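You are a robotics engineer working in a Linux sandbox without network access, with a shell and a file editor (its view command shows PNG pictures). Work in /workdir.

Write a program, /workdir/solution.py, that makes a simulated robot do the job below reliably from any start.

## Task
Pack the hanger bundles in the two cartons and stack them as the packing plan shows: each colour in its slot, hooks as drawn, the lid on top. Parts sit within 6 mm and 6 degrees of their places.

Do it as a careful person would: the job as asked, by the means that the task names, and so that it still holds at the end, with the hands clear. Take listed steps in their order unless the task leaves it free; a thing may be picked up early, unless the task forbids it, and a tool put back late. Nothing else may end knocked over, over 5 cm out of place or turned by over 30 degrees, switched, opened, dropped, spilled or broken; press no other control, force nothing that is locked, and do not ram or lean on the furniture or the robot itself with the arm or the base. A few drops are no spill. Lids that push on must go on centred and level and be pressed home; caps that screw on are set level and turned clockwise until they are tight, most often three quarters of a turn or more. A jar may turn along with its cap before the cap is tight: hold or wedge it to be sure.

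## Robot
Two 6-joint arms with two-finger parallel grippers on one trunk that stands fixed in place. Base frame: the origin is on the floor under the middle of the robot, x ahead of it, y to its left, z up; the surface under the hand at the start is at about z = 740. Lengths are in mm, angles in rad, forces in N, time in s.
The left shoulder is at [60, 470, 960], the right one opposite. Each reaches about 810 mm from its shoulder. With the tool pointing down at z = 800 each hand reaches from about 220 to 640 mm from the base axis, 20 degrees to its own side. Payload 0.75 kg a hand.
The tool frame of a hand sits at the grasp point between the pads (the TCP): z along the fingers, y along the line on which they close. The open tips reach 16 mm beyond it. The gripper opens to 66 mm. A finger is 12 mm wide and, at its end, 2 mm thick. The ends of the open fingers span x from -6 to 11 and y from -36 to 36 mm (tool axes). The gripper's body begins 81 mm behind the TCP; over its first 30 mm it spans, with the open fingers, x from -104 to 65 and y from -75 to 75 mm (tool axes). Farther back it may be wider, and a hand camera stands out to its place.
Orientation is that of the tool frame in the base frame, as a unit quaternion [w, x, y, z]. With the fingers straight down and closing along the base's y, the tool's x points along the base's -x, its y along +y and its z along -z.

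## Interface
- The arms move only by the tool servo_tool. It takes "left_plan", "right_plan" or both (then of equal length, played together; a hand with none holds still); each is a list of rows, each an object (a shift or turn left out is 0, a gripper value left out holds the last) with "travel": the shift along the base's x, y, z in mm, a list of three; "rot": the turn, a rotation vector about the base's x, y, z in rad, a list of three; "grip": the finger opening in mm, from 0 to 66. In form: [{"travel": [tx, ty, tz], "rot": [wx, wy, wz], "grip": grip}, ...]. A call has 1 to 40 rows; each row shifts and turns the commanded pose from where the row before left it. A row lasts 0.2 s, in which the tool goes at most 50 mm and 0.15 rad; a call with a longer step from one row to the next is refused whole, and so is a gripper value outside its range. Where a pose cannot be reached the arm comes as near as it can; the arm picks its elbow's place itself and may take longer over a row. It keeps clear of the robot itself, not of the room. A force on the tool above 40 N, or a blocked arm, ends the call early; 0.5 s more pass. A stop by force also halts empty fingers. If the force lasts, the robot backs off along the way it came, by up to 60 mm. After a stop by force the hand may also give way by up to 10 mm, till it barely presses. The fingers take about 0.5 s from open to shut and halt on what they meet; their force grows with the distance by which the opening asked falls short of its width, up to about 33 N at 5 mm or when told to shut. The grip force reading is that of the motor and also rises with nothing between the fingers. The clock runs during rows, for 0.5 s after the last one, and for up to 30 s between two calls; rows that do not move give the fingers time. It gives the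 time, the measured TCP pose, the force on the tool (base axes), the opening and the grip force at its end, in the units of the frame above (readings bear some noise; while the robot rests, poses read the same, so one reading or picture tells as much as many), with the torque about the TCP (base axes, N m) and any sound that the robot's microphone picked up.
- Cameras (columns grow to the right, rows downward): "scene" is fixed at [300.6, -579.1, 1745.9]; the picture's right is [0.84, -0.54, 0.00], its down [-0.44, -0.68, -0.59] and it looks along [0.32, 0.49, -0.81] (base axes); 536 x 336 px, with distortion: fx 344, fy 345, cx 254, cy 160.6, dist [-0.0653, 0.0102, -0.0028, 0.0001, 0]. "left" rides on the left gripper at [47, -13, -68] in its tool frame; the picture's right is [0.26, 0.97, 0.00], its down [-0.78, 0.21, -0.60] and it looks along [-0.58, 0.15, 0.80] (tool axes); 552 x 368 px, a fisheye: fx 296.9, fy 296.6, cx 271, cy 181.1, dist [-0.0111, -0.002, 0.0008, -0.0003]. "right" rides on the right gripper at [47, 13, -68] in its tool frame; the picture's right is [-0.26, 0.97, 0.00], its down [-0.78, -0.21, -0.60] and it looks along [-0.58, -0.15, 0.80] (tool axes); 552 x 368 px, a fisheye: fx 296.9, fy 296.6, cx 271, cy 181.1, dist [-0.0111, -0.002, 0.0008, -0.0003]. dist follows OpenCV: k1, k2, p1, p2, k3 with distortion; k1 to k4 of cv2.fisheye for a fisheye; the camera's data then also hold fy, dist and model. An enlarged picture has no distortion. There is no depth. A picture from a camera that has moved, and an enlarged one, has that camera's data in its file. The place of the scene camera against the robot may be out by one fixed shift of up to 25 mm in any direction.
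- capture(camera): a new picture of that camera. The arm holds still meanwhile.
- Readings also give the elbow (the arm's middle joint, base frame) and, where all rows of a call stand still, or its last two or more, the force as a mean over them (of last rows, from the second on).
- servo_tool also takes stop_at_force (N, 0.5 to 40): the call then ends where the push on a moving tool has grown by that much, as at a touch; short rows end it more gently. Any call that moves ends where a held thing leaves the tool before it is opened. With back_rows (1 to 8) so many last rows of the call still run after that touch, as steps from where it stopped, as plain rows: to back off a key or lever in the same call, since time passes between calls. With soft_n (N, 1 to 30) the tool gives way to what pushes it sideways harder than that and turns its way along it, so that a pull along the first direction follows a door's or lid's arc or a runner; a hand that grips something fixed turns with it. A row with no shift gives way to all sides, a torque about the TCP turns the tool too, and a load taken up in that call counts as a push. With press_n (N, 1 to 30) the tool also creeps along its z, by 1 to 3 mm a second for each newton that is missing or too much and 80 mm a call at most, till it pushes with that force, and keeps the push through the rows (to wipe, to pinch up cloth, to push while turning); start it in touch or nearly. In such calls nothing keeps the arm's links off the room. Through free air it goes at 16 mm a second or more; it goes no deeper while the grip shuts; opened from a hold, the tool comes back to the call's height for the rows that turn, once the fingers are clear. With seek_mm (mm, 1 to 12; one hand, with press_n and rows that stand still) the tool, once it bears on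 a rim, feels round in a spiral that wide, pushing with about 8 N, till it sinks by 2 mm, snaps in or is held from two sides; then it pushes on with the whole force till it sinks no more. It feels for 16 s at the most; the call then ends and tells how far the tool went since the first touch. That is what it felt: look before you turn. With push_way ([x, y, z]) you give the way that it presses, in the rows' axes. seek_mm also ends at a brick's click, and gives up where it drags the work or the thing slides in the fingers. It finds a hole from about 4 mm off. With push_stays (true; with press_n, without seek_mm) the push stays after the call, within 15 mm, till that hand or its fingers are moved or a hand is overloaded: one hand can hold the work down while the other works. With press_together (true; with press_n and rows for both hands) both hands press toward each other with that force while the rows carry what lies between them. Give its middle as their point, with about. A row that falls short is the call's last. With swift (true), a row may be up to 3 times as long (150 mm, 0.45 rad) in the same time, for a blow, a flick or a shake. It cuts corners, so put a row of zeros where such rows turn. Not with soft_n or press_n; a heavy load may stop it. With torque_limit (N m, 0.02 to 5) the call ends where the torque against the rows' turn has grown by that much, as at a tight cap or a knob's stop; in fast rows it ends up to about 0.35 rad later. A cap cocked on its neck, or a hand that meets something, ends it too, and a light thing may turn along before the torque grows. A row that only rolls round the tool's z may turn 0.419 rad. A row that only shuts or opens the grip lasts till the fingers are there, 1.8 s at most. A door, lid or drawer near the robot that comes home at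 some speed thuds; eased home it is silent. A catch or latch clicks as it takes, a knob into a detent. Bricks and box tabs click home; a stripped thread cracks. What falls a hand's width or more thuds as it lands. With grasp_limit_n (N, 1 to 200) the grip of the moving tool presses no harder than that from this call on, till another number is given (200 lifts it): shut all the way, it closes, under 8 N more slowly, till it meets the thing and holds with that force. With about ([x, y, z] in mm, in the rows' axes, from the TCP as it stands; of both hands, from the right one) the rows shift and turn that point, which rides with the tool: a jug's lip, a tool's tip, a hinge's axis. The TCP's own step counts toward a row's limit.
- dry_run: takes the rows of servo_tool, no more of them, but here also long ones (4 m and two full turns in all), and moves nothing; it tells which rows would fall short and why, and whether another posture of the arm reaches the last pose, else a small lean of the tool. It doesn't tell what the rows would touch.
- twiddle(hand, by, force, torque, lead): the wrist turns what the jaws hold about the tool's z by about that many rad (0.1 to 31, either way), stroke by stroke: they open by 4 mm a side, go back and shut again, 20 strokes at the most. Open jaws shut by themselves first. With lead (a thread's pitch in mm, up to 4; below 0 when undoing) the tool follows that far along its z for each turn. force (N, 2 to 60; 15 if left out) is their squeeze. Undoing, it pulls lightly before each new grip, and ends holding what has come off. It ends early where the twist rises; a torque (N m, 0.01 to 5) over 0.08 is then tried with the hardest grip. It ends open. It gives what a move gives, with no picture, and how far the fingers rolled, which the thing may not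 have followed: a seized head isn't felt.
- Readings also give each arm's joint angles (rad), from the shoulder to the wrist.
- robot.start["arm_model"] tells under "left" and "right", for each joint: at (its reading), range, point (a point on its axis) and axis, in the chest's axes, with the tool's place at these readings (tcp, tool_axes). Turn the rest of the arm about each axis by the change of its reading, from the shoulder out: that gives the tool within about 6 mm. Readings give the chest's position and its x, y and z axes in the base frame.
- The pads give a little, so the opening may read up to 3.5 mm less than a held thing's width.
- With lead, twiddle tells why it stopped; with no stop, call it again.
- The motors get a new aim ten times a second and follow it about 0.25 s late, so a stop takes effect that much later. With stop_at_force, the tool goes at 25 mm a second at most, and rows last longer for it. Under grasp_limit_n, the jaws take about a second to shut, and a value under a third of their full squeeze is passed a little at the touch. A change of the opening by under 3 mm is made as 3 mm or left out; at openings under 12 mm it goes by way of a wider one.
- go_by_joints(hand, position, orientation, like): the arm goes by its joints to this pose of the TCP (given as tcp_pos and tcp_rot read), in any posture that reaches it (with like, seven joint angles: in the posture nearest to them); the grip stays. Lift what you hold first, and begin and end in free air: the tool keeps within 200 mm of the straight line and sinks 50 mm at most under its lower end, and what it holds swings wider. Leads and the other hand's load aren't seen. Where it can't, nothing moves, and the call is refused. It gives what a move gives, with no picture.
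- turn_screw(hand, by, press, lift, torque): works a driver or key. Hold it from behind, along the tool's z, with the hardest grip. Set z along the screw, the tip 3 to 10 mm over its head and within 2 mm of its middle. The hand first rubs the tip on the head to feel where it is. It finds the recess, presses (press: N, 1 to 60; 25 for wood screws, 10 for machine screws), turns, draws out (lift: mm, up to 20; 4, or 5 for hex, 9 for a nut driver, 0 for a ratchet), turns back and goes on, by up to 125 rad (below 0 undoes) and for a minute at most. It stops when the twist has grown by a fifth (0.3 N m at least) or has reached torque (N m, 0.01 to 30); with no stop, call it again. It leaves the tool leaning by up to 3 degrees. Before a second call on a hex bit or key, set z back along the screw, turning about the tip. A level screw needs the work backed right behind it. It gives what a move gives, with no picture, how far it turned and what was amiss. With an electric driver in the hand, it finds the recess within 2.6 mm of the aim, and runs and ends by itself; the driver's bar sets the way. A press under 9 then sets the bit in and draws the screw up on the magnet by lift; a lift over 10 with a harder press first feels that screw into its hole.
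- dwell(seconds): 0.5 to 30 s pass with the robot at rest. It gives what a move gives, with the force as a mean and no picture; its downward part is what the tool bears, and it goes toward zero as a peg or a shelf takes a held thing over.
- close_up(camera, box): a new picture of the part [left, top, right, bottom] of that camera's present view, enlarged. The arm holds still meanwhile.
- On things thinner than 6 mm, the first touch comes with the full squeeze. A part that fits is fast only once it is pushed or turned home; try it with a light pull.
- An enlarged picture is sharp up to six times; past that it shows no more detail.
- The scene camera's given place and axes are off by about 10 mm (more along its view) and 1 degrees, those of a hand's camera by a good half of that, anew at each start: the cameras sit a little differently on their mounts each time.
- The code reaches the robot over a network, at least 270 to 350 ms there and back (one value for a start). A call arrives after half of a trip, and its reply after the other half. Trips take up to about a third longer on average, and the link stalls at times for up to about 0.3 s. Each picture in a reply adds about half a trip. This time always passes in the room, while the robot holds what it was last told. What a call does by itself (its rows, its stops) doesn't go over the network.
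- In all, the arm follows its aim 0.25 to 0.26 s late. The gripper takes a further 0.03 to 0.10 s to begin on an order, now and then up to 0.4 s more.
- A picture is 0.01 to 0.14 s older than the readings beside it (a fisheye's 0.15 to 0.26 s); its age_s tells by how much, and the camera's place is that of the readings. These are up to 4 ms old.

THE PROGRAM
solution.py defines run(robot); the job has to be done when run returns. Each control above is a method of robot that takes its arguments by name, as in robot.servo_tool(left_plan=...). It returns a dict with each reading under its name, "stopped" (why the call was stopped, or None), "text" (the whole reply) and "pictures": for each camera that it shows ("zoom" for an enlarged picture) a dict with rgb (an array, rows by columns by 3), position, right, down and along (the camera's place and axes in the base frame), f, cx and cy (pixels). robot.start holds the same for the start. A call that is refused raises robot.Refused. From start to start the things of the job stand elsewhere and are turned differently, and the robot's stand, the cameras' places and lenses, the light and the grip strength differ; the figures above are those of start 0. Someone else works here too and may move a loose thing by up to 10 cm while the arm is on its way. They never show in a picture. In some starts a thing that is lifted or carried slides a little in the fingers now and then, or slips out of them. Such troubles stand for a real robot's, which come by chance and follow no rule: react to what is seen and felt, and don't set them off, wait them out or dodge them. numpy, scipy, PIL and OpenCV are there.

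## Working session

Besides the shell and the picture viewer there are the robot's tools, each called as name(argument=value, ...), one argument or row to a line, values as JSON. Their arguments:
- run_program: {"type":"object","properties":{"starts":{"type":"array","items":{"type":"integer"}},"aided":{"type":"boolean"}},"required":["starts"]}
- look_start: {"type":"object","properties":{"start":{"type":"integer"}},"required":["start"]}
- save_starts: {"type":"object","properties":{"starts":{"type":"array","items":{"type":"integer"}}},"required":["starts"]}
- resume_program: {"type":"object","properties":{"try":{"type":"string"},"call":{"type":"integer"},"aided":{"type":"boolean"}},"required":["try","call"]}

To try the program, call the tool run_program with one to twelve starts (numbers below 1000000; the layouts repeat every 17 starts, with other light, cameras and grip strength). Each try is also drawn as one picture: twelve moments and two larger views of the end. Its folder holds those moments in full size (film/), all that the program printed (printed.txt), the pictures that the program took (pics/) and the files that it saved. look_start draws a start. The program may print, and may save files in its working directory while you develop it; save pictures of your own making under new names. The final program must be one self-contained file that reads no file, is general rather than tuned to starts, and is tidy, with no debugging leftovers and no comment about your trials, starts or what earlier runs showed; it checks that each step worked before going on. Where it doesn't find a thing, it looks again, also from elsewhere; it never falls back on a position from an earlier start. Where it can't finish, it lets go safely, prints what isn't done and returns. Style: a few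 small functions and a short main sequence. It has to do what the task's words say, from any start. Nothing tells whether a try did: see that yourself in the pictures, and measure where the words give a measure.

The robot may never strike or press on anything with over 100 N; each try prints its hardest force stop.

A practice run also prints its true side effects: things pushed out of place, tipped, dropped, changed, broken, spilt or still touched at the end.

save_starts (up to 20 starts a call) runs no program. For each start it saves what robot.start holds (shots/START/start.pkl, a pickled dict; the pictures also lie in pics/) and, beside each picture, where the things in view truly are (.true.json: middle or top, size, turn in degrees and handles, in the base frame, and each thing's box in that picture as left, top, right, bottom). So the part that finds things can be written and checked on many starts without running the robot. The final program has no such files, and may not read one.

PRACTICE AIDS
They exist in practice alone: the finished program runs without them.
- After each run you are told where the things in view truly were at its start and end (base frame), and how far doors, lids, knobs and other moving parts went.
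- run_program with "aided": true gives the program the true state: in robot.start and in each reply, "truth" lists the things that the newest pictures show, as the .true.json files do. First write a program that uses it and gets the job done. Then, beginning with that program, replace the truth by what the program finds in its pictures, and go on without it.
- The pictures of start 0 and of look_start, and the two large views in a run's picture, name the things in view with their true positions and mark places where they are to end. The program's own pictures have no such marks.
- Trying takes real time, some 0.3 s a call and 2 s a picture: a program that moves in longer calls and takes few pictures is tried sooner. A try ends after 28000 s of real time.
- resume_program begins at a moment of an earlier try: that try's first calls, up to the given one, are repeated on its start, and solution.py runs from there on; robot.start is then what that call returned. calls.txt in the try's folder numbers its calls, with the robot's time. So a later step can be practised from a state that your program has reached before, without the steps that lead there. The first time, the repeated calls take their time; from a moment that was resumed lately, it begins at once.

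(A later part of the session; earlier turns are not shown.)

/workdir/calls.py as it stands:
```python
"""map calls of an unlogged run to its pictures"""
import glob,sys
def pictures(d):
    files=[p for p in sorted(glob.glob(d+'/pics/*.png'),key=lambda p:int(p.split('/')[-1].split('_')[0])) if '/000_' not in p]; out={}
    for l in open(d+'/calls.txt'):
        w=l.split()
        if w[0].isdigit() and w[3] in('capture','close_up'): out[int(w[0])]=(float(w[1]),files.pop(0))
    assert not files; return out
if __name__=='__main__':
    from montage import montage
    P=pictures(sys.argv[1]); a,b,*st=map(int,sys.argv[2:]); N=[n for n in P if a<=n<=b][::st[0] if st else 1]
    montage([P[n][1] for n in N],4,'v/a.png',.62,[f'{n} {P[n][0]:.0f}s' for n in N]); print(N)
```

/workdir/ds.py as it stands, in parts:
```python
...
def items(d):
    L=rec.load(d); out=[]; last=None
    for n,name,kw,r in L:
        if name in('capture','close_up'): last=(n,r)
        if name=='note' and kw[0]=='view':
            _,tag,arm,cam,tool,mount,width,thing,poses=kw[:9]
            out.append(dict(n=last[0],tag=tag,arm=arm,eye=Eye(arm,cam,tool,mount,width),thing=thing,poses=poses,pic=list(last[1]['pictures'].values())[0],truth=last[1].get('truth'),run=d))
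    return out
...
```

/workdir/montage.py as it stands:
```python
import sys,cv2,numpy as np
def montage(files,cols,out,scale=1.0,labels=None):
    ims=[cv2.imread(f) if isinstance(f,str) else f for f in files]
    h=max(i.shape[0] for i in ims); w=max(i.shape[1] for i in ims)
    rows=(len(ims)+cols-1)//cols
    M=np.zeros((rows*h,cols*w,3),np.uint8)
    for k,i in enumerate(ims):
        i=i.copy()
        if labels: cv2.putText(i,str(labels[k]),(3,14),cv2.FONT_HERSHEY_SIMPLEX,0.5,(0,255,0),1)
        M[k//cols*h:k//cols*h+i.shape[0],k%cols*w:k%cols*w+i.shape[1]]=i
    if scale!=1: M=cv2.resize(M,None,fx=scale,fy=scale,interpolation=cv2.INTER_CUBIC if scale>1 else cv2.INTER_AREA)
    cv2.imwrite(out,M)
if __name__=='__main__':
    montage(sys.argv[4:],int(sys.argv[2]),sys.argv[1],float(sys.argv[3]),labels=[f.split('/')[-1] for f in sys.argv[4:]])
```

View /workdir/v/a.png

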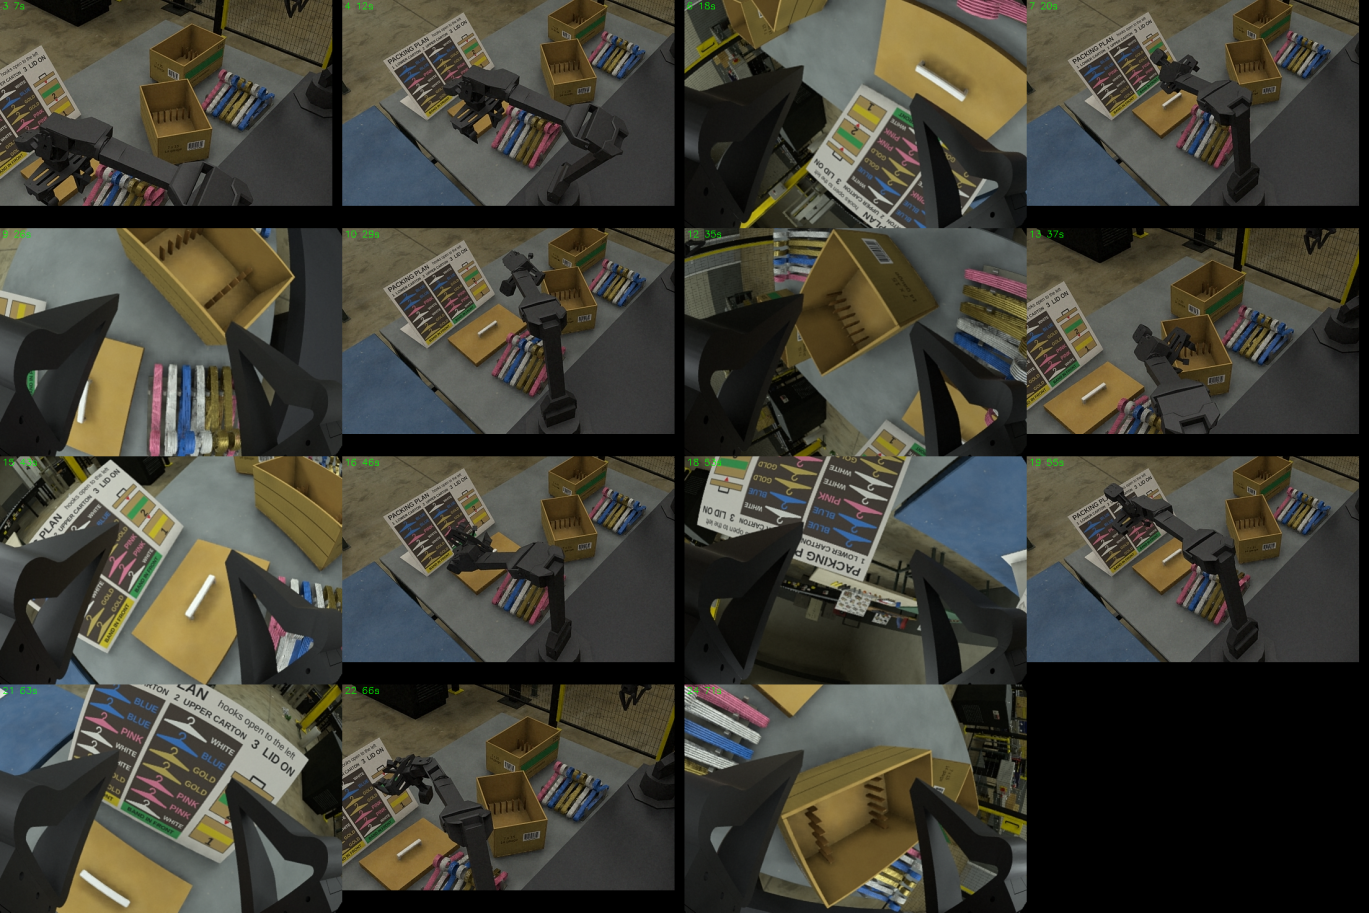

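```bash
cd /workdir && cp cand_e.py final_e.py && cp final_e.py solution.py && python3 -c "import solution; print('ok')" && wc solution.py && awk 'length>130' solution.py | wc -l
```

```text
ok
 1744 11027 88200 solution.py
0
```

run_program(
  starts=[175,189,177,178,179,180,181,182,183,185,186,188],
)

```text
start 175: the program ran to its end; ended at 1010 s after 542 calls; force stops 0; side effects: none; picture: runs/046_start175/film.png
truly, at the start (base frame, mm): yellow banded carton middle [484.0, -94.0, 816.0], turned -21.0 degrees; green banded carton middle [687.0, -405.0, 816.0], turned 172.0 degrees; carton lid middle [586.0, 222.0, 765.0], turned -87.0 degrees; gold hanger bundle middle [369.0, -380.0, 808.0], turned -89.0 degrees; gold hanger bundle middle [327.0, 204.0, 808.0], turned -89.0 degrees; white hanger bundle middle [456.0, -379.0, 808.0], turned -89.0 degrees; white hanger bundle middle [414.0, 205.0, 808.0], turned 91.0 degrees; pink hanger bundle middle [269.0, 203.0, 808.0], turned -89.0 degrees; blue hanger bundle middle [311.0, -381.0, 808.0], turned -89.0 degrees; blue hanger bundle middle [427.0, -380.0, 808.0], turned -89.0 degrees; white hanger bundle middle [356.0, 204.0, 808.0], turned -89.0 degrees; pink hanger bundle middle [485.0, -379.0, 808.0], turned -89.0 degrees; pink hanger bundle middle [443.0, 205.0, 808.0], turned -89.0 degrees; gold hanger bundle middle [298.0, 203.0, 808.0], turned 91.0 degrees; gold hanger bundle middle [398.0, -380.0, 808.0], turned 91.0 degrees; blue hanger bundle middle [385.0, 204.0, 808.0], turned -89.0 degrees
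truly, at the end (base frame, mm): yellow banded carton middle [325.0, -89.0, 816.0], turned -89.0 degrees; green banded carton middle [326.0, -90.0, 960.0], turned -89.0 degrees; carton lid middle [324.0, -92.0, 1039.0], turned -89.0 degrees; bundle holder middle [398.0, -380.0, 766.0], turned -89.0 degrees

start 189: the program ran to its end; ended at 1059 s after 526 calls; force stops 0; side effects: none; picture: runs/046_start189/film.png
truly, at the start (base frame, mm): yellow banded carton middle [460.0, 22.0, 816.0], turned 168.0 degrees; green banded carton middle [752.0, -280.0, 816.0], turned 154.0 degrees; carton lid middle [589.0, 387.0, 765.0], turned -91.0 degrees; gold hanger bundle middle [352.0, -293.0, 808.0], turned -90.0 degrees; gold hanger bundle middle [311.0, 397.0, 808.0], turned -82.0 degrees; white hanger bundle middle [439.0, -294.0, 808.0], turned -90.0 degrees; white hanger bundle middle [397.0, 410.0, 808.0], turned 98.0 degrees; pink hanger bundle middle [253.0, 388.0, 808.0], turned -82.0 degrees; blue hanger bundle middle [294.0, -293.0, 808.0], turned -90.0 degrees; blue hanger bundle middle [410.0, -293.0, 808.0], turned -90.0 degrees; white hanger bundle middle [339.0, 401.0, 808.0], turned -82.0 degrees; pink hanger bundle middle [468.0, -294.0, 808.0], turned -90.0 degrees; pink hanger bundle middle [426.0, 414.0, 808.0], turned -82.0 degrees; gold hanger bundle middle [282.0, 393.0, 808.0], turned 98.0 degrees; gold hanger bundle middle [381.0, -293.0, 808.0], turned 90.0 degrees; blue hanger bundle middle [368.0, 406.0, 808.0], turned -82.0 degrees
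truly, at the end (base frame, mm): yellow banded carton middle [309.0, 48.0, 816.0], turned 90.0 degrees; green banded carton middle [310.0, 48.0, 960.0], turned 90.0 degrees; carton lid middle [309.0, 48.0, 1039.0], turned -90.0 degrees; bundle holder middle [339.0, 401.0, 766.0], turned -82.0 degrees; bundle holder middle [381.0, -293.0, 766.0], turned -90.0 degrees

start 177: the program ran to its end; ended at 1288 s after 662 calls; force stops 0; side effects: none; picture: runs/046_start177/film.png
truly, at the start (base frame, mm): yellow banded carton middle [660.0, -105.0, 816.0], turned 11.0 degrees; green banded carton middle [688.0, -475.0, 816.0], turned -145.0 degrees; carton lid middle [597.0, 217.0, 765.0], turned -91.0 degrees; gold hanger bundle middle [316.0, -275.0, 808.0], turned -96.0 degrees; gold hanger bundle middle [319.0, 158.0, 808.0], turned -80.0 degrees; white hanger bundle middle [402.0, -283.0, 808.0], turned -96.0 degrees; white hanger bundle middle [405.0, 172.0, 808.0], turned 100.0 degrees; pink hanger bundle middle [262.0, 148.0, 808.0], turned -80.0 degrees; blue hanger bundle middle [258.0, -269.0, 808.0], turned -96.0 degrees; blue hanger bundle middle [373.0, -280.0, 808.0], turned -96.0 degrees; white hanger bundle middle [348.0, 163.0, 808.0], turned -80.0 degrees; pink hanger bundle middle [431.0, -286.0, 808.0], turned -96.0 degrees; pink hanger bundle middle [434.0, 177.0, 808.0], turned -80.0 degrees; gold hanger bundle middle [291.0, 153.0, 808.0], turned 100.0 degrees; gold hanger bundle middle [344.0, -277.0, 808.0], turned 84.0 degrees; blue hanger bundle middle [377.0, 168.0, 808.0], turned -80.0 degrees
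truly, at the end (base frame, mm): yellow banded carton middle [630.0, -227.0, 816.0], turned -167.0 degrees; green banded carton middle [629.0, -227.0, 960.0], turned -167.0 degrees; carton lid middle [629.0, -227.0, 1039.0], turned 13.0 degrees; gold hanger bundle middle [634.0, -250.0, 961.0], turned -167.0 degrees; white hanger bundle middle [645.0, -297.0, 961.0], turned -167.0 degrees; pink hanger bundle middle [615.0, -180.0, 961.0], turned -167.0 degrees; white hanger bundle middle [614.0, -157.0, 961.0], turned -167.0 degrees; pink hanger bundle middle [625.0, -203.0, 961.0], turned -167.0 degrees; gold hanger bundle middle [629.0, -228.0, 961.0], turned -168.0 degrees; blue hanger bundle middle [638.0, -274.0, 961.0], turned -168.0 degrees; bundle holder middle [344.0, -277.0, 766.0], turned -96.0 degrees
the lower carton is not seen where it should be: trying again

start 178: the program ran to its end; ended at 1066 s after 542 calls; force stops 0; side effects: none; picture: runs/046_start178/film.png
truly, at the start (base frame, mm): yellow banded carton middle [412.0, -53.0, 816.0], turned -73.0 degrees; green banded carton middle [756.0, -164.0, 816.0], turned -84.0 degrees; carton lid middle [599.0, 335.0, 765.0], turned -79.0 degrees; gold hanger bundle middle [363.0, -388.0, 808.0], turned -98.0 degrees; gold hanger bundle middle [307.0, 301.0, 808.0], turned -96.0 degrees; white hanger bundle middle [449.0, -400.0, 808.0], turned -98.0 degrees; white hanger bundle middle [393.0, 292.0, 808.0], turned 84.0 degrees; pink hanger bundle middle [249.0, 308.0, 808.0], turned -96.0 degrees; blue hanger bundle middle [305.0, -380.0, 808.0], turned -98.0 degrees; blue hanger bundle middle [420.0, -396.0, 808.0], turned -98.0 degrees; white hanger bundle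 middle [335.0, 298.0, 808.0], turned -96.0 degrees; pink hanger bundle middle [478.0, -404.0, 808.0], turned -98.0 degrees; pink hanger bundle middle [422.0, 288.0, 808.0], turned -96.0 degrees; gold hanger bundle middle [278.0, 304.0, 808.0], turned 84.0 degrees; gold hanger bundle middle [391.0, -392.0, 808.0], turned 82.0 degrees; blue hanger bundle middle [364.0, 295.0, 808.0], turned -96.0 degrees
truly, at the end (base frame, mm): yellow banded carton middle [304.0, -6.0, 816.0], turned 91.0 degrees; green banded carton middle [305.0, -6.0, 960.0], turned 91.0 degrees; carton lid middle [304.0, -7.0, 1039.0], turned -89.0 degrees; gold hanger bundle middle [280.0, -5.0, 961.0], turned 90.0 degrees; white hanger bundle middle [232.0, -7.0, 961.0], turned 91.0 degrees; pink hanger bundle middle [353.0, -4.0, 961.0], turned 91.0 degrees; white hanger bundle middle [378.0, -4.0, 961.0], turned 91.0 degrees; pink hanger bundle middle [328.0, -4.0, 961.0], turned 91.0 degrees; gold hanger bundle middle [305.0, -3.0, 961.0], turned 91.0 degrees; blue hanger bundle middle [256.0, -4.0, 961.0], turned 91.0 degrees; bundle holder middle [391.0, -392.0, 766.0], turned -98.0 degrees; bundle holder middle [335.0, 298.0, 766.0], turned -96.0 degrees

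start 179: the program ran to its end; ended at 956 s after 507 calls; force stops 0; side effects: none; picture: runs/046_start179/film.png
truly, at the start (base frame, mm): yellow banded carton middle [572.0, -22.0, 816.0], turned -165.0 degrees; green banded carton middle [705.0, -400.0, 816.0], turned -81.0 degrees; carton lid middle [694.0, 310.0, 765.0], turned -91.0 degrees; gold hanger bundle middle [422.0, -299.0, 808.0], turned -92.0 degrees; gold hanger bundle middle [419.0, 275.0, 808.0], turned -96.0 degrees; white hanger bundle middle [509.0, -302.0, 808.0], turned -92.0 degrees; white hanger bundle middle [505.0, 266.0, 808.0], turned 84.0 degrees; pink hanger bundle middle [361.0, 281.0, 808.0], turned -96.0 degrees; blue hanger bundle middle [364.0, -296.0, 808.0], turned -92.0 degrees; blue hanger bundle middle [480.0, -301.0, 808.0], turned -92.0 degrees; white hanger bundle middle [448.0, 272.0, 808.0], turned -96.0 degrees; pink hanger bundle middle [538.0, -303.0, 808.0], turned -92.0 degrees; pink hanger bundle middle [534.0, 264.0, 808.0], turned -96.0 degrees; gold hanger bundle middle [390.0, 278.0, 808.0], turned 84.0 degrees; gold hanger bundle middle [451.0, -300.0, 808.0], turned 88.0 degrees; blue hanger bundle middle [477.0, 269.0, 808.0], turned -96.0 degrees
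truly, at the end (base frame, mm): yellow banded carton middle [401.0, -15.0, 816.0], turned -89.0 degrees; green banded carton middle [402.0, -15.0, 960.0], turned -89.0 degrees; carton lid middle [403.0, -14.0, 1039.0], turned -89.0 degrees

start 180: the program ran to its end; ended at 1176 s after 574 calls; force stops 0; side effects: none; picture: runs/046_start180/film.png
truly, at the start (base frame, mm): yellow banded carton middle [601.0, 156.0, 816.0], turned -177.0 degrees; green banded carton middle [650.0, -288.0, 816.0], turned -113.0 degrees; carton lid middle [574.0, 460.0, 765.0], turned -89.0 degrees; gold hanger bundle middle [339.0, -177.0, 808.0], turned -98.0 degrees; gold hanger bundle middle [317.0, 417.0, 808.0], turned -91.0 degrees; white hanger bundle middle [425.0, -189.0, 808.0], turned -98.0 degrees; white hanger bundle middle [404.0, 416.0, 808.0], turned 89.0 degrees; pink hanger bundle middle [259.0, 418.0, 808.0], turned -91.0 degrees; blue hanger bundle middle [281.0, -169.0, 808.0], turned -98.0 degrees; blue hanger bundle middle [396.0, -185.0, 808.0], turned -98.0 degrees; white hanger bundle middle [346.0, 417.0, 808.0], turned -91.0 degrees; pink hanger bundle middle [453.0, -194.0, 808.0], turned -98.0 degrees; pink hanger bundle middle [433.0, 416.0, 808.0], turned -91.0 degrees; gold hanger bundle middle [288.0, 417.0, 808.0], turned 89.0 degrees; gold hanger bundle middle [367.0, -181.0, 808.0], turned 82.0 degrees; blue hanger bundle middle [375.0, 417.0, 808.0], turned -91.0 degrees
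truly, at the end (base frame, mm): yellow banded carton middle [338.0, 113.0, 816.0], turned -96.0 degrees; green banded carton middle [339.0, 113.0, 960.0], turned -96.0 degrees; carton lid middle [338.0, 115.0, 1039.0], turned 84.0 degrees; bundle holder middle [346.0, 417.0, 766.0], turned -91.0 degrees

start 181: the program ran to its end; ended at 1102 s after 581 calls; force stops 0; side effects: none; picture: runs/046_start181/film.png
truly, at the start (base frame, mm): yellow banded carton middle [497.0, 29.0, 816.0], turned 169.0 degrees; green banded carton middle [777.0, -282.0, 816.0], turned -97.0 degrees; carton lid middle [632.0, 383.0, 765.0], turned -90.0 degrees; gold hanger bundle middle [347.0, -346.0, 808.0], turned -89.0 degrees; gold hanger bundle middle [370.0, 353.0, 808.0], turned -87.0 degrees; white hanger bundle middle [434.0, -345.0, 808.0], turned -89.0 degrees; white hanger bundle middle [457.0, 358.0, 808.0], turned 93.0 degrees; pink hanger bundle middle [312.0, 350.0, 808.0], turned -87.0 degrees; blue hanger bundle middle [289.0, -347.0, 808.0], turned -89.0 degrees; blue hanger bundle middle [405.0, -345.0, 808.0], turned -89.0 degrees; white hanger bundle middle [399.0, 354.0, 808.0], turned -87.0 degrees; pink hanger bundle middle [463.0, -345.0, 808.0], turned -89.0 degrees; pink hanger bundle middle [486.0, 359.0, 808.0], turned -87.0 degrees; gold hanger bundle middle [341.0, 351.0, 808.0], turned 93.0 degrees; gold hanger bundle middle [376.0, -346.0, 808.0], turned 91.0 degrees; blue hanger bundle middle [428.0, 356.0, 808.0], turned -87.0 degrees
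truly, at the end (base frame, mm): yellow banded carton middle [346.0, 44.0, 816.0], turned -89.0 degrees; green banded carton middle [347.0, 45.0, 960.0], turned -90.0 degrees; carton lid middle [346.0, 46.0, 1039.0], turned -89.0 degrees; bundle holder middle [376.0, -346.0, 766.0], turned -89.0 degrees; bundle holder middle [399.0, 354.0, 766.0], turned -87.0 degrees
the gold bundle has slid in the fingers: trying again
the upper carton is not seated: trying again

start 182: the program ran to its end; ended at 956 s after 498 calls; force stops 0; side effects: none; picture: runs/046_start182/film.png
truly, at the start (base frame, mm): yellow banded carton middle [566.0, 101.0, 816.0], turned 80.0 degrees; green banded carton middle [668.0, -238.0, 816.0], turned -60.0 degrees; carton lid middle [606.0, 447.0, 765.0], turned -84.0 degrees; gold hanger bundle middle [346.0, -233.0, 808.0], turned -98.0 degrees; gold hanger bundle middle [328.0, 404.0, 808.0], turned -84.0 degrees; white hanger bundle middle [432.0, -246.0, 808.0], turned -98.0 degrees; white hanger bundle middle [414.0, 413.0, 808.0], turned 96.0 degrees; pink hanger bundle middle [270.0, 397.0, 808.0], turned -84.0 degrees; blue hanger bundle middle [288.0, -225.0, 808.0], turned -98.0 degrees; blue hanger bundle middle [403.0, -242.0, 808.0], turned -98.0 degrees; white hanger bundle middle [357.0, 407.0, 808.0], turned -84.0 degrees; pink hanger bundle middle [461.0, -250.0, 808.0], turned -98.0 degrees; pink hanger bundle middle [443.0, 416.0, 808.0], turned -84.0 degrees; gold hanger bundle middle [299.0, 401.0, 808.0], turned 96.0 degrees; gold hanger bundle middle [375.0, -237.0, 808.0], turned 82.0 degrees; blue hanger bundle middle [386.0, 410.0, 808.0], turned -84.0 degrees
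truly, at the end (base frame, mm): yellow banded carton middle [318.0, 68.0, 816.0], turned -90.0 degrees; green banded carton middle [318.0, 69.0, 960.0], turned -91.0 degrees; carton lid middle [318.0, 71.0, 1039.0], turned -91.0 degrees; bundle holder middle [357.0, 407.0, 766.0], turned -84.0 degrees

start 183: the program ran to its end; ended at 1052 s after 580 calls; force stops 0; side effects: none; picture: runs/046_start183/film.png
truly, at the start (base frame, mm): yellow banded carton middle [583.0, -12.0, 816.0], turned -174.0 degrees; green banded carton middle [780.0, -329.0, 816.0], turned 30.0 degrees; carton lid middle [641.0, 287.0, 765.0], turned -90.0 degrees; gold hanger bundle middle [410.0, -335.0, 808.0], turned -84.0 degrees; gold hanger bundle middle [382.0, 299.0, 808.0], turned -92.0 degrees; white hanger bundle middle [497.0, -326.0, 808.0], turned -84.0 degrees; white hanger bundle middle [469.0, 296.0, 808.0], turned 88.0 degrees; pink hanger bundle middle [324.0, 301.0, 808.0], turned -92.0 degrees; blue hanger bundle middle [353.0, -341.0, 808.0], turned -84.0 degrees; blue hanger bundle middle [468.0, -329.0, 808.0], turned -84.0 degrees; white hanger bundle middle [411.0, 298.0, 808.0], turned -92.0 degrees; pink hanger bundle middle [526.0, -323.0, 808.0], turned -84.0 degrees; pink hanger bundle middle [498.0, 295.0, 808.0], turned -92.0 degrees; gold hanger bundle middle [353.0, 300.0, 808.0], turned 88.0 degrees; gold hanger bundle middle [439.0, -332.0, 808.0], turned 96.0 degrees; blue hanger bundle middle [440.0, 297.0, 808.0], turned -92.0 degrees
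truly, at the end (base frame, mm): yellow banded carton middle [384.0, 3.0, 816.0], turned -90.0 degrees; green banded carton middle [385.0, 4.0, 960.0], turned -90.0 degrees; carton lid middle [385.0, 3.0, 1039.0], turned -90.0 degrees; bundle holder middle [411.0, 298.0, 766.0], turned -92.0 degrees; bundle holder middle [439.0, -332.0, 766.0], turned -84.0 degrees

start 185: the program ran to its end; ended at 1186 s after 597 calls; force stops 0; side effects: none; picture: runs/046_start185/film.png
truly, at the start (base frame, mm): yellow banded carton middle [424.0, -28.0, 816.0], turned -36.0 degrees; green banded carton middle [626.0, -378.0, 816.0], turned -92.0 degrees; carton lid middle [597.0, 305.0, 765.0], turned -91.0 degrees; gold hanger bundle middle [307.0, -337.0, 808.0], turned -90.0 degrees; gold hanger bundle middle [321.0, 295.0, 808.0], turned -80.0 degrees; white hanger bundle middle [394.0, -337.0, 808.0], turned -90.0 degrees; white hanger bundle middle [407.0, 310.0, 808.0], turned 100.0 degrees; pink hanger bundle middle [264.0, 285.0, 808.0], turned -80.0 degrees; blue hanger bundle middle [249.0, -337.0, 808.0], turned -90.0 degrees; blue hanger bundle middle [365.0, -337.0, 808.0], turned -90.0 degrees; white hanger bundle middle [350.0, 300.0, 808.0], turned -80.0 degrees; pink hanger bundle middle [423.0, -336.0, 808.0], turned -90.0 degrees; pink hanger bundle middle [435.0, 315.0, 808.0], turned -80.0 degrees; gold hanger bundle middle [292.0, 290.0, 808.0], turned 100.0 degrees; gold hanger bundle middle [336.0, -337.0, 808.0], turned 90.0 degrees; blue hanger bundle middle [378.0, 305.0, 808.0], turned -80.0 degrees
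truly, at the end (base frame, mm): yellow banded carton middle [309.0, -2.0, 816.0], turned 90.0 degrees; green banded carton middle [309.0, -1.0, 960.0], turned 90.0 degrees; carton lid middle [308.0, 0.0, 1039.0], turned -90.0 degrees; bundle holder middle [336.0, -337.0, 766.0], turned -90.0 degrees; bundle holder middle [350.0, 300.0, 766.0], turned -80.0 degrees
the gold bundle is not seen where it should be: trying again
the white bundle has slid in the fingers: trying again

start 186: the program ran to its end; ended at 1057 s after 537 calls; force stops 0; side effects: none; picture: runs/046_start186/film.png
truly, at the start (base frame, mm): yellow banded carton middle [517.0, 75.0, 816.0], turned 5.0 degrees; green banded carton middle [775.0, -243.0, 816.0], turned -88.0 degrees; carton lid middle [640.0, 412.0, 765.0], turned -88.0 degrees; gold hanger bundle middle [391.0, -240.0, 808.0], turned -88.0 degrees; gold hanger bundle middle [352.0, 469.0, 808.0], turned -92.0 degrees; white hanger bundle middle [478.0, -238.0, 808.0], turned -88.0 degrees; white hanger bundle middle [439.0, 466.0, 808.0], turned 88.0 degrees; pink hanger bundle middle [294.0, 471.0, 808.0], turned -92.0 degrees; blue hanger bundle middle [333.0, -242.0, 808.0], turned -88.0 degrees; blue hanger bundle middle [449.0, -239.0, 808.0], turned -88.0 degrees; white hanger bundle middle [381.0, 468.0, 808.0], turned -92.0 degrees; pink hanger bundle middle [507.0, -237.0, 808.0], turned -88.0 degrees; pink hanger bundle middle [468.0, 466.0, 808.0], turned -92.0 degrees; gold hanger bundle middle [323.0, 470.0, 808.0], turned 88.0 degrees; gold hanger bundle middle [420.0, -240.0, 808.0], turned 92.0 degrees; blue hanger bundle middle [410.0, 467.0, 808.0], turned -92.0 degrees
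truly, at the end (base frame, mm): yellow banded carton middle [356.0, 59.0, 816.0], turned -90.0 degrees; green banded carton middle [356.0, 59.0, 960.0], turned -90.0 degrees; carton lid middle [356.0, 59.0, 1039.0], turned -90.0 degrees; bundle holder middle [381.0, 468.0, 766.0], turned -92.0 degrees
the white bundle has slid in the fingers: trying again

start 188: the program ran to its end; ended at 1055 s after 579 calls; force stops 0; side effects: none; picture: runs/046_start188/film.png
truly, at the start (base frame, mm): yellow banded carton middle [410.0, -49.0, 816.0], turned 1.0 degrees; green banded carton middle [675.0, -346.0, 816.0], turned 66.0 degrees; carton lid middle [646.0, 253.0, 765.0], turned -95.0 degrees; gold hanger bundle middle [352.0, -350.0, 808.0], turned -91.0 degrees; gold hanger bundle middle [364.0, 233.0, 808.0], turned -95.0 degrees; white hanger bundle middle [439.0, -352.0, 808.0], turned -91.0 degrees; white hanger bundle middle [450.0, 225.0, 808.0], turned 85.0 degrees; pink hanger bundle middle [306.0, 238.0, 808.0], turned -95.0 degrees; blue hanger bundle middle [294.0, -349.0, 808.0], turned -91.0 degrees; blue hanger bundle middle [410.0, -351.0, 808.0], turned -91.0 degrees; white hanger bundle middle [393.0, 230.0, 808.0], turned -95.0 degrees; pink hanger bundle middle [468.0, -352.0, 808.0], turned -91.0 degrees; pink hanger bundle middle [479.0, 223.0, 808.0], turned -95.0 degrees; gold hanger bundle middle [335.0, 235.0, 808.0], turned 85.0 degrees; gold hanger bundle middle [381.0, -350.0, 808.0], turned 89.0 degrees; blue hanger bundle middle [422.0, 228.0, 808.0], turned -95.0 degrees
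truly, at the end (base frame, mm): yellow banded carton middle [349.0, -63.0, 816.0], turned -90.0 degrees; green banded carton middle [349.0, -63.0, 960.0], turned -90.0 degrees; carton lid middle [348.0, -61.0, 1039.0], turned -90.0 degrees; bundle holder middle [381.0, -350.0, 766.0], turned -91.0 degrees
```

```bash
cd /workdir && export OMP_NUM_THREADS=1 && (timeout 250 python3 verify2.py 046_start175,325,-89,-89 046_start189,309,48,90 046_start177,630,-227,-167 046_start178,304,-6,91 046_start179,401,-15,-89 046_start180,338,113,-96 > /tmp/a.txt 2>&1 & timeout 250 python3 verify2.py 046_start181,346,44,-89 046_start182,318,68,-90 046_start183,384,3,-90 046_start185,309,-2,90 046_start186,356,59,-90 046_start188,349,-63,-90 > /tmp/b.txt 2>&1; wait); cat /tmp/a.txt /tmp/b.txt; python3 - <<'E'
import cv2,numpy as np
for name,N in (('v/c1.png',(175,189,177,178,179,180)),('v/c2.png',(181,182,183,185,186,188))):
    I=[cv2.imread(f'v/ver_{n}.png') for n in N]
    cv2.imwrite(name,np.vstack([np.hstack(I[i:i+2]) for i in (0,2,4)]))
E
```

```text
runs/046_start175 0 294_right.json [1.  0.9 0.9 1.  1.  0.6 0.8]
runs/046_start175 1 580_right.json [0.8 0.4 0.7 0.9 0.5 1.  0.8]
runs/046_start189 0 324_right.json [0.9 1.  0.9 1.  1.  0.9 0.8]
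runs/046_start189 1 549_left.json [0.9 0.9 1.  0.8 1.  1.  0.9]
runs/046_start177 0 334_right.json [1.  0.8 1.  1.  1.  1.  1. ]
runs/046_start177 1 718_right.json [0.  0.  0.5 0.  0.  0.  0. ]
runs/046_start178 0 340_right.json [0.7 0.7 0.7 1.  1.  0.9 1. ]
runs/046_start178 1 568_left.json [1.  0.9 1.  0.8 1.  1.  0.9]
runs/046_start179 0 295_right.json [1. 1. 1. 1. 1. 1. 1.]
runs/046_start179 1 533_left.json [0.9 0.7 0.8 0.4 1.  0.9 1. ]
runs/046_start180 0 384_right.json [1. 1. 1. 1. 1. 1. 1.]
runs/046_start180 1 603_left.json [1. 1. 1. 1. 1. 1. 1.]
runs/046_start181 0 344_right.json [1.  1.  1.  1.  1.  0.9 1. ]
runs/046_start181 1 604_left.json [1.  1.  0.8 1.  1.  1.  1. ]
runs/046_start182 0 286_right.json [1. 1. 1. 1. 1. 1. 1.]
runs/046_start182 1 525_left.json [1.  0.8 1.  0.9 1.  1.  1. ]
runs/046_start183 0 301_right.json [1.  1.  1.  1.  1.  0.8 1. ]
runs/046_start183 1 603_left.json [0.8 0.8 1.  1.  1.  0.9 1. ]
runs/046_start185 0 369_right.json [1.  1.  0.9 1.  1.  0.9 0.7]
runs/046_start185 1 629_left.json [1.  0.7 0.6 1.  0.9 1.  1. ]
runs/046_start186 0 317_right.json [0.9 1.  1.  1.  1.  1.  0.7]
runs/046_start186 1 565_left.json [1. 1. 1. 1. 1. 1. 1.]
runs/046_start188 0 298_right.json [1.  1.  1.  1.  1.  0.8 1. ]
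runs/046_start188 1 604_left.json [1.  0.8 1.  0.4 1.  0.7 1. ]
```

View /workdir/v/c1.png

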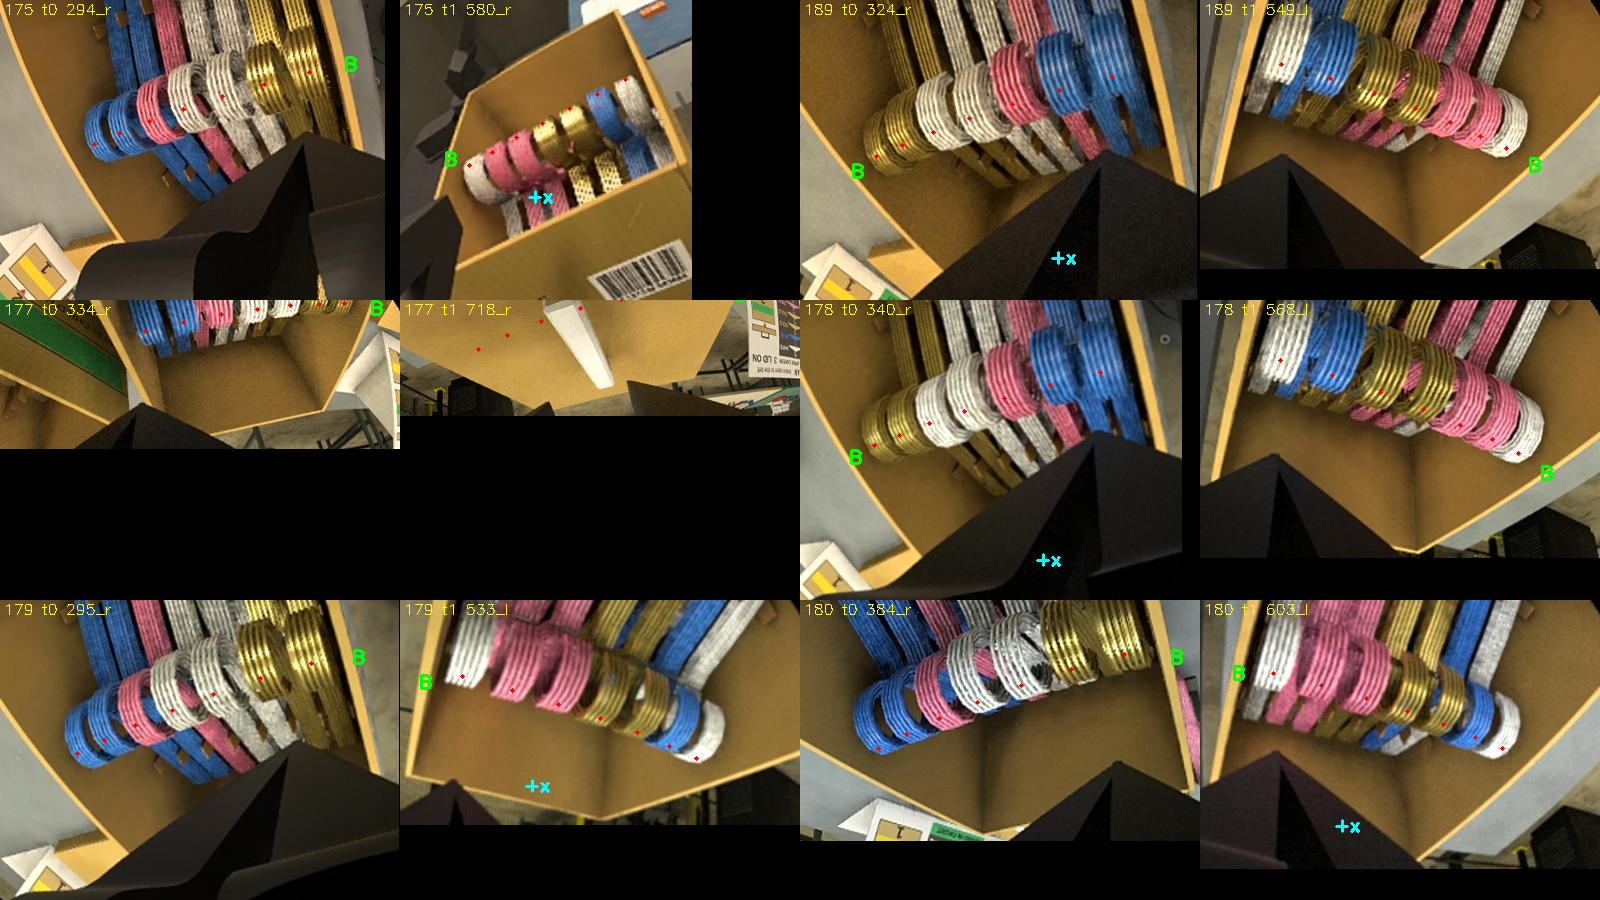

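View /workdir/v/c2.png

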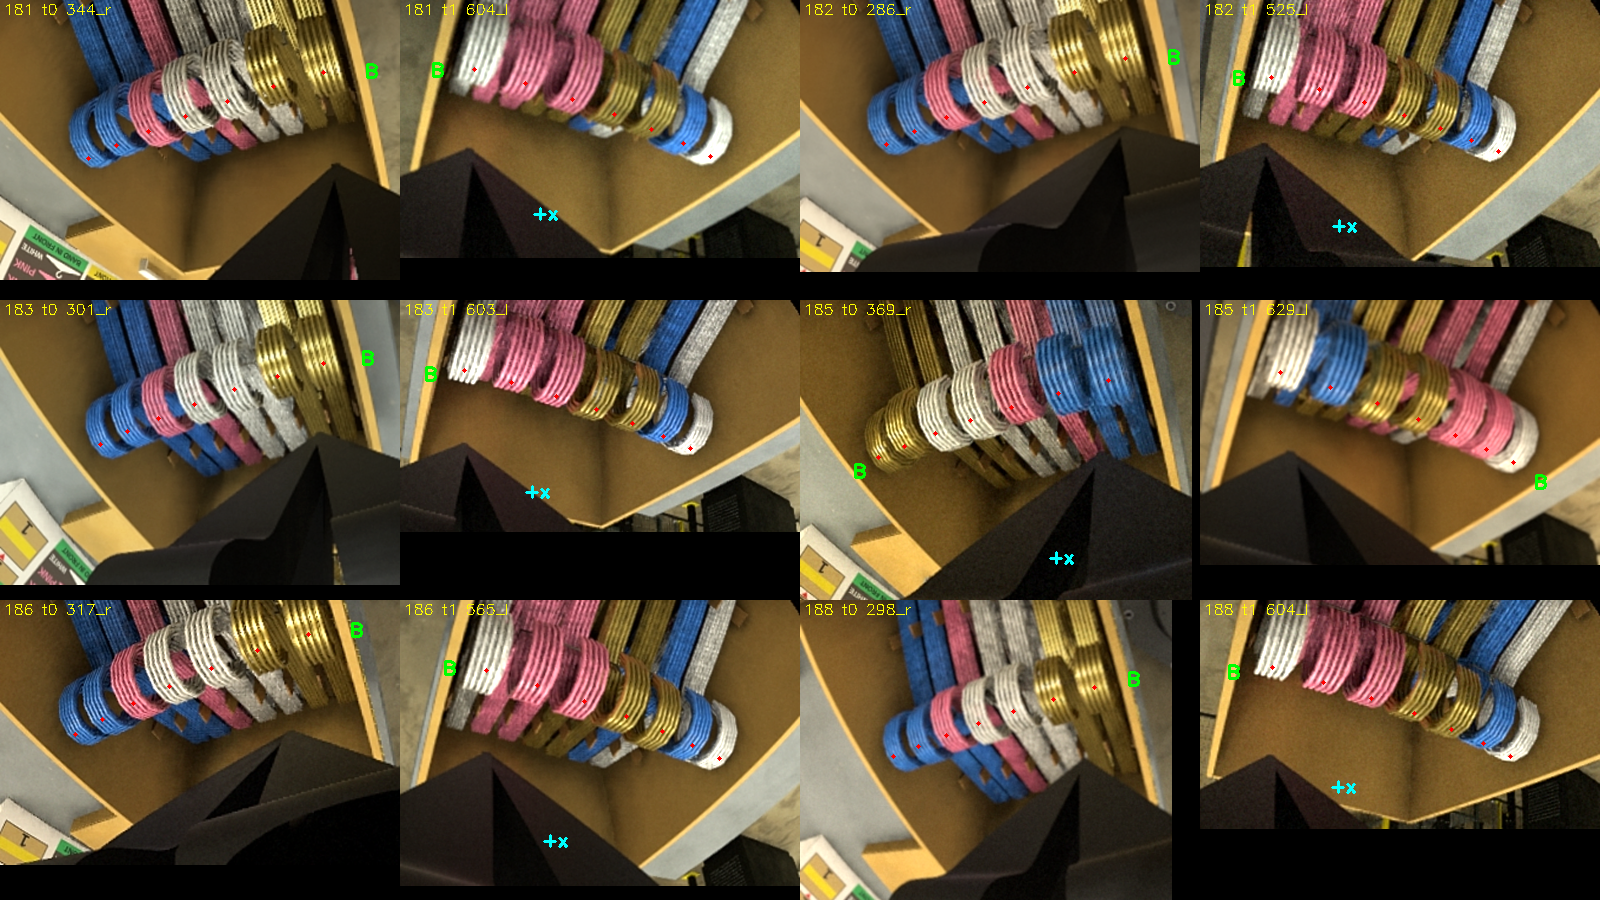

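```bash
cd /workdir && export OMP_NUM_THREADS=1 && cmp solution.py final_e.py && cmp solution.py runs/046_start188/solution.py && echo same; grep -nE "open\(|pickle|imwrite|truth|TODO|debug|np\.load|start[0-9]" solution.py; grep -n "print(" solution.py; python3 - <<'E'
from calls import pictures
from montage import montage
F=[];L=[]
for s,lo,hi,k in ((177,60,330,16),(181,560,760,12)):
    P=pictures(f'runs/046_start{s}'); N=[n for n,(t,p) in P.items() if lo<t<hi and 'zoom' in p]
    print(s,[(n,int(P[n][0])) for n in N]); N=N[-k:]
    F+=[P[n][1] for n in N]; L+=[f'{s} {n} {P[n][0]:.0f}s' for n in N]
montage(F,5,'v/a.png',.55,L)
E
```

```text
same
264:            print(f'the {self.name} arm was stopped: going on slowly')
1674:                print(f'{trouble}: trying again')
1740:        print(f'Not done: {", ".join(to_do)} ({trouble})')
177 [(61, 161), (66, 174), (67, 175), (72, 183), (77, 189), (80, 196), (88, 207), (91, 213), (95, 218), (100, 224), (103, 231), (113, 243), (135, 282), (160, 324)]
181 [(308, 610), (313, 616), (316, 624), (331, 646), (338, 665), (342, 670), (348, 676), (351, 678), (365, 704)]
```

View /workdir/v/a.png

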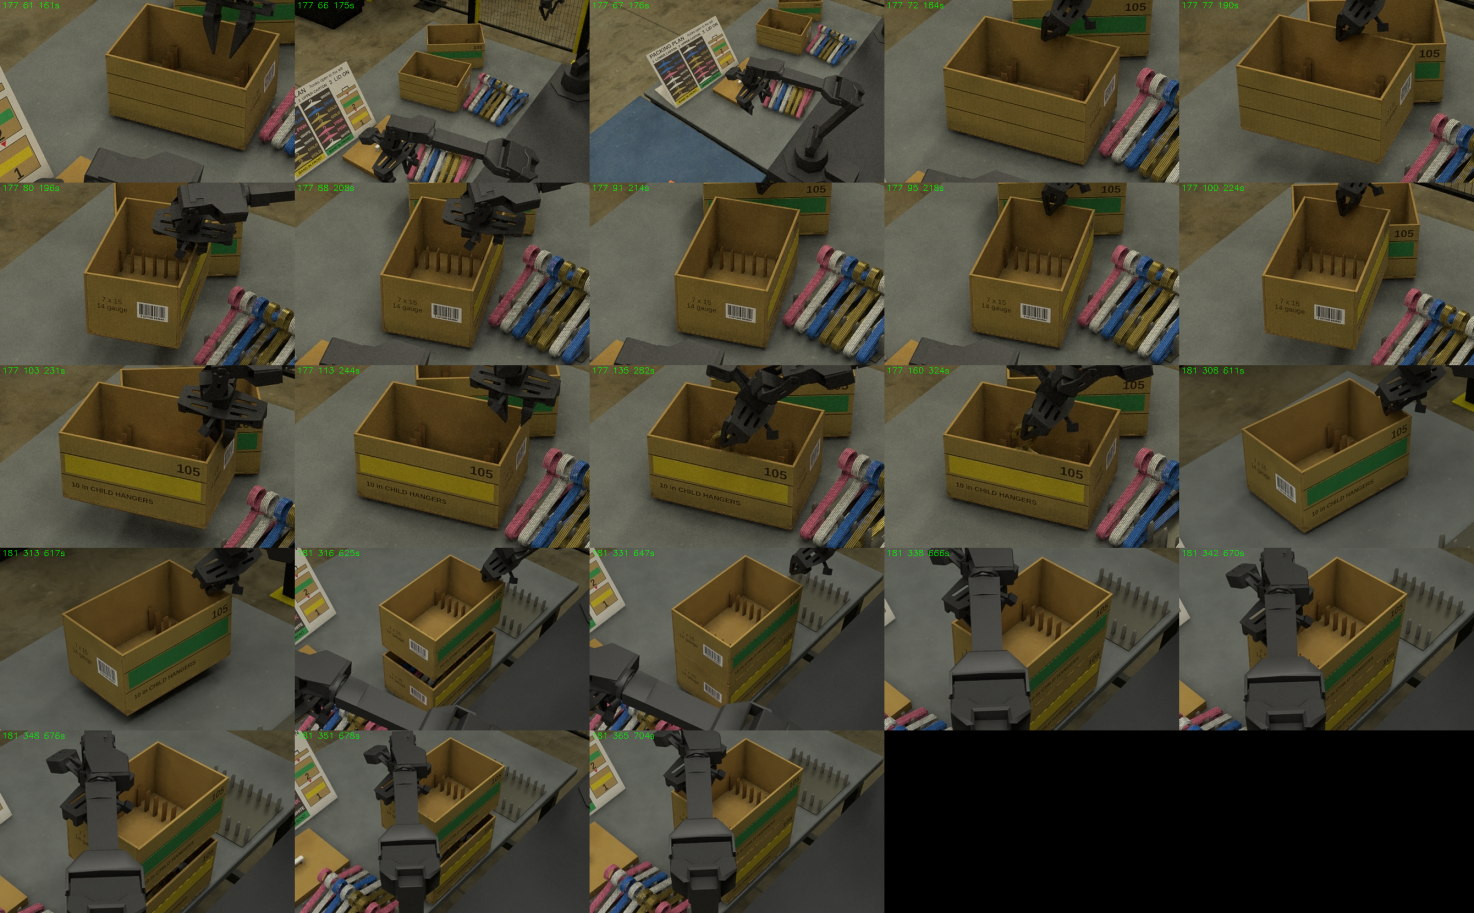

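View /workdir/runs/046_start185/film.png

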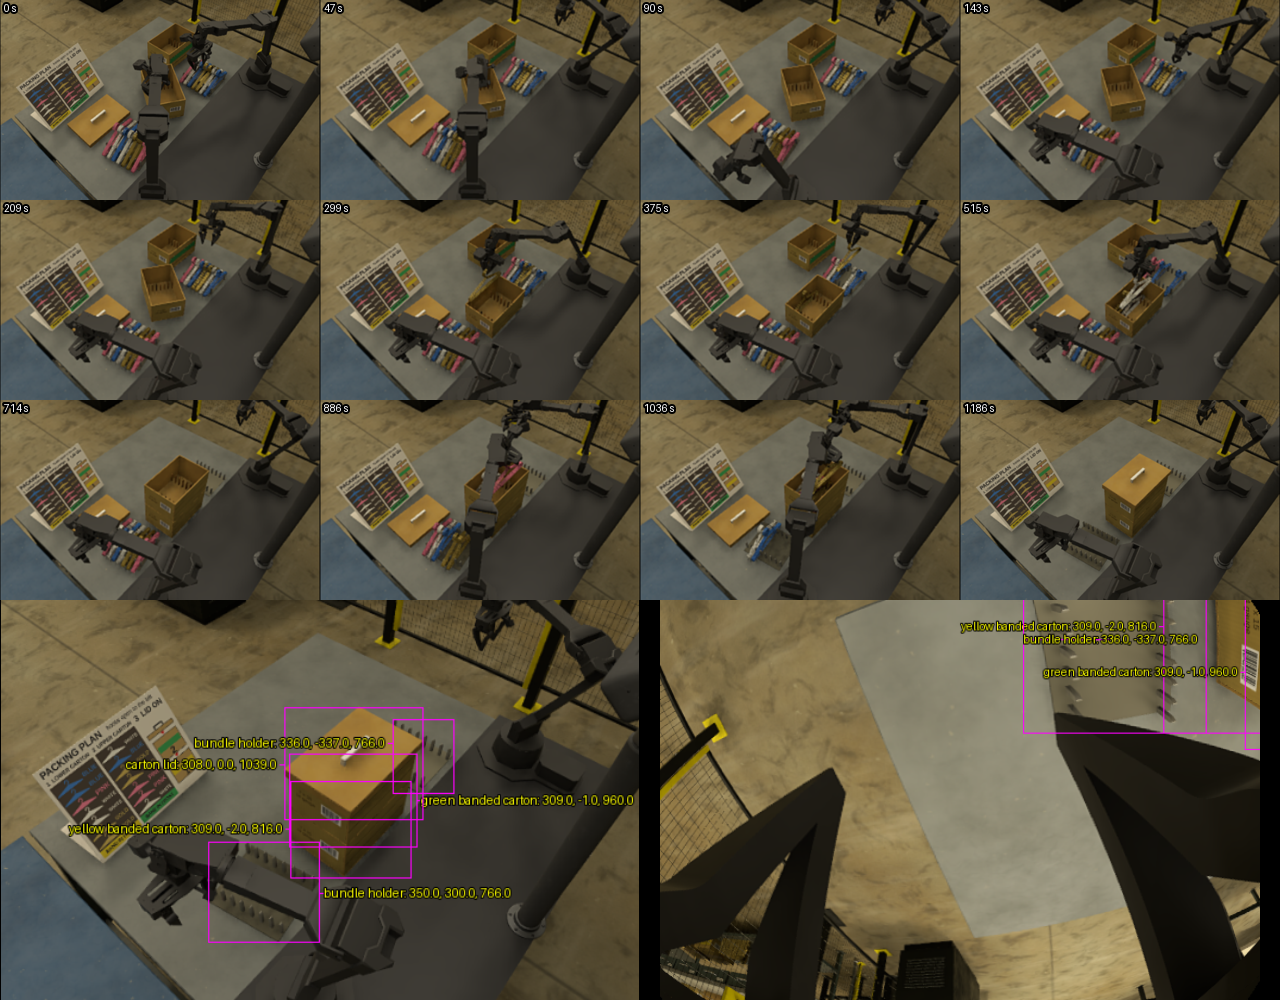

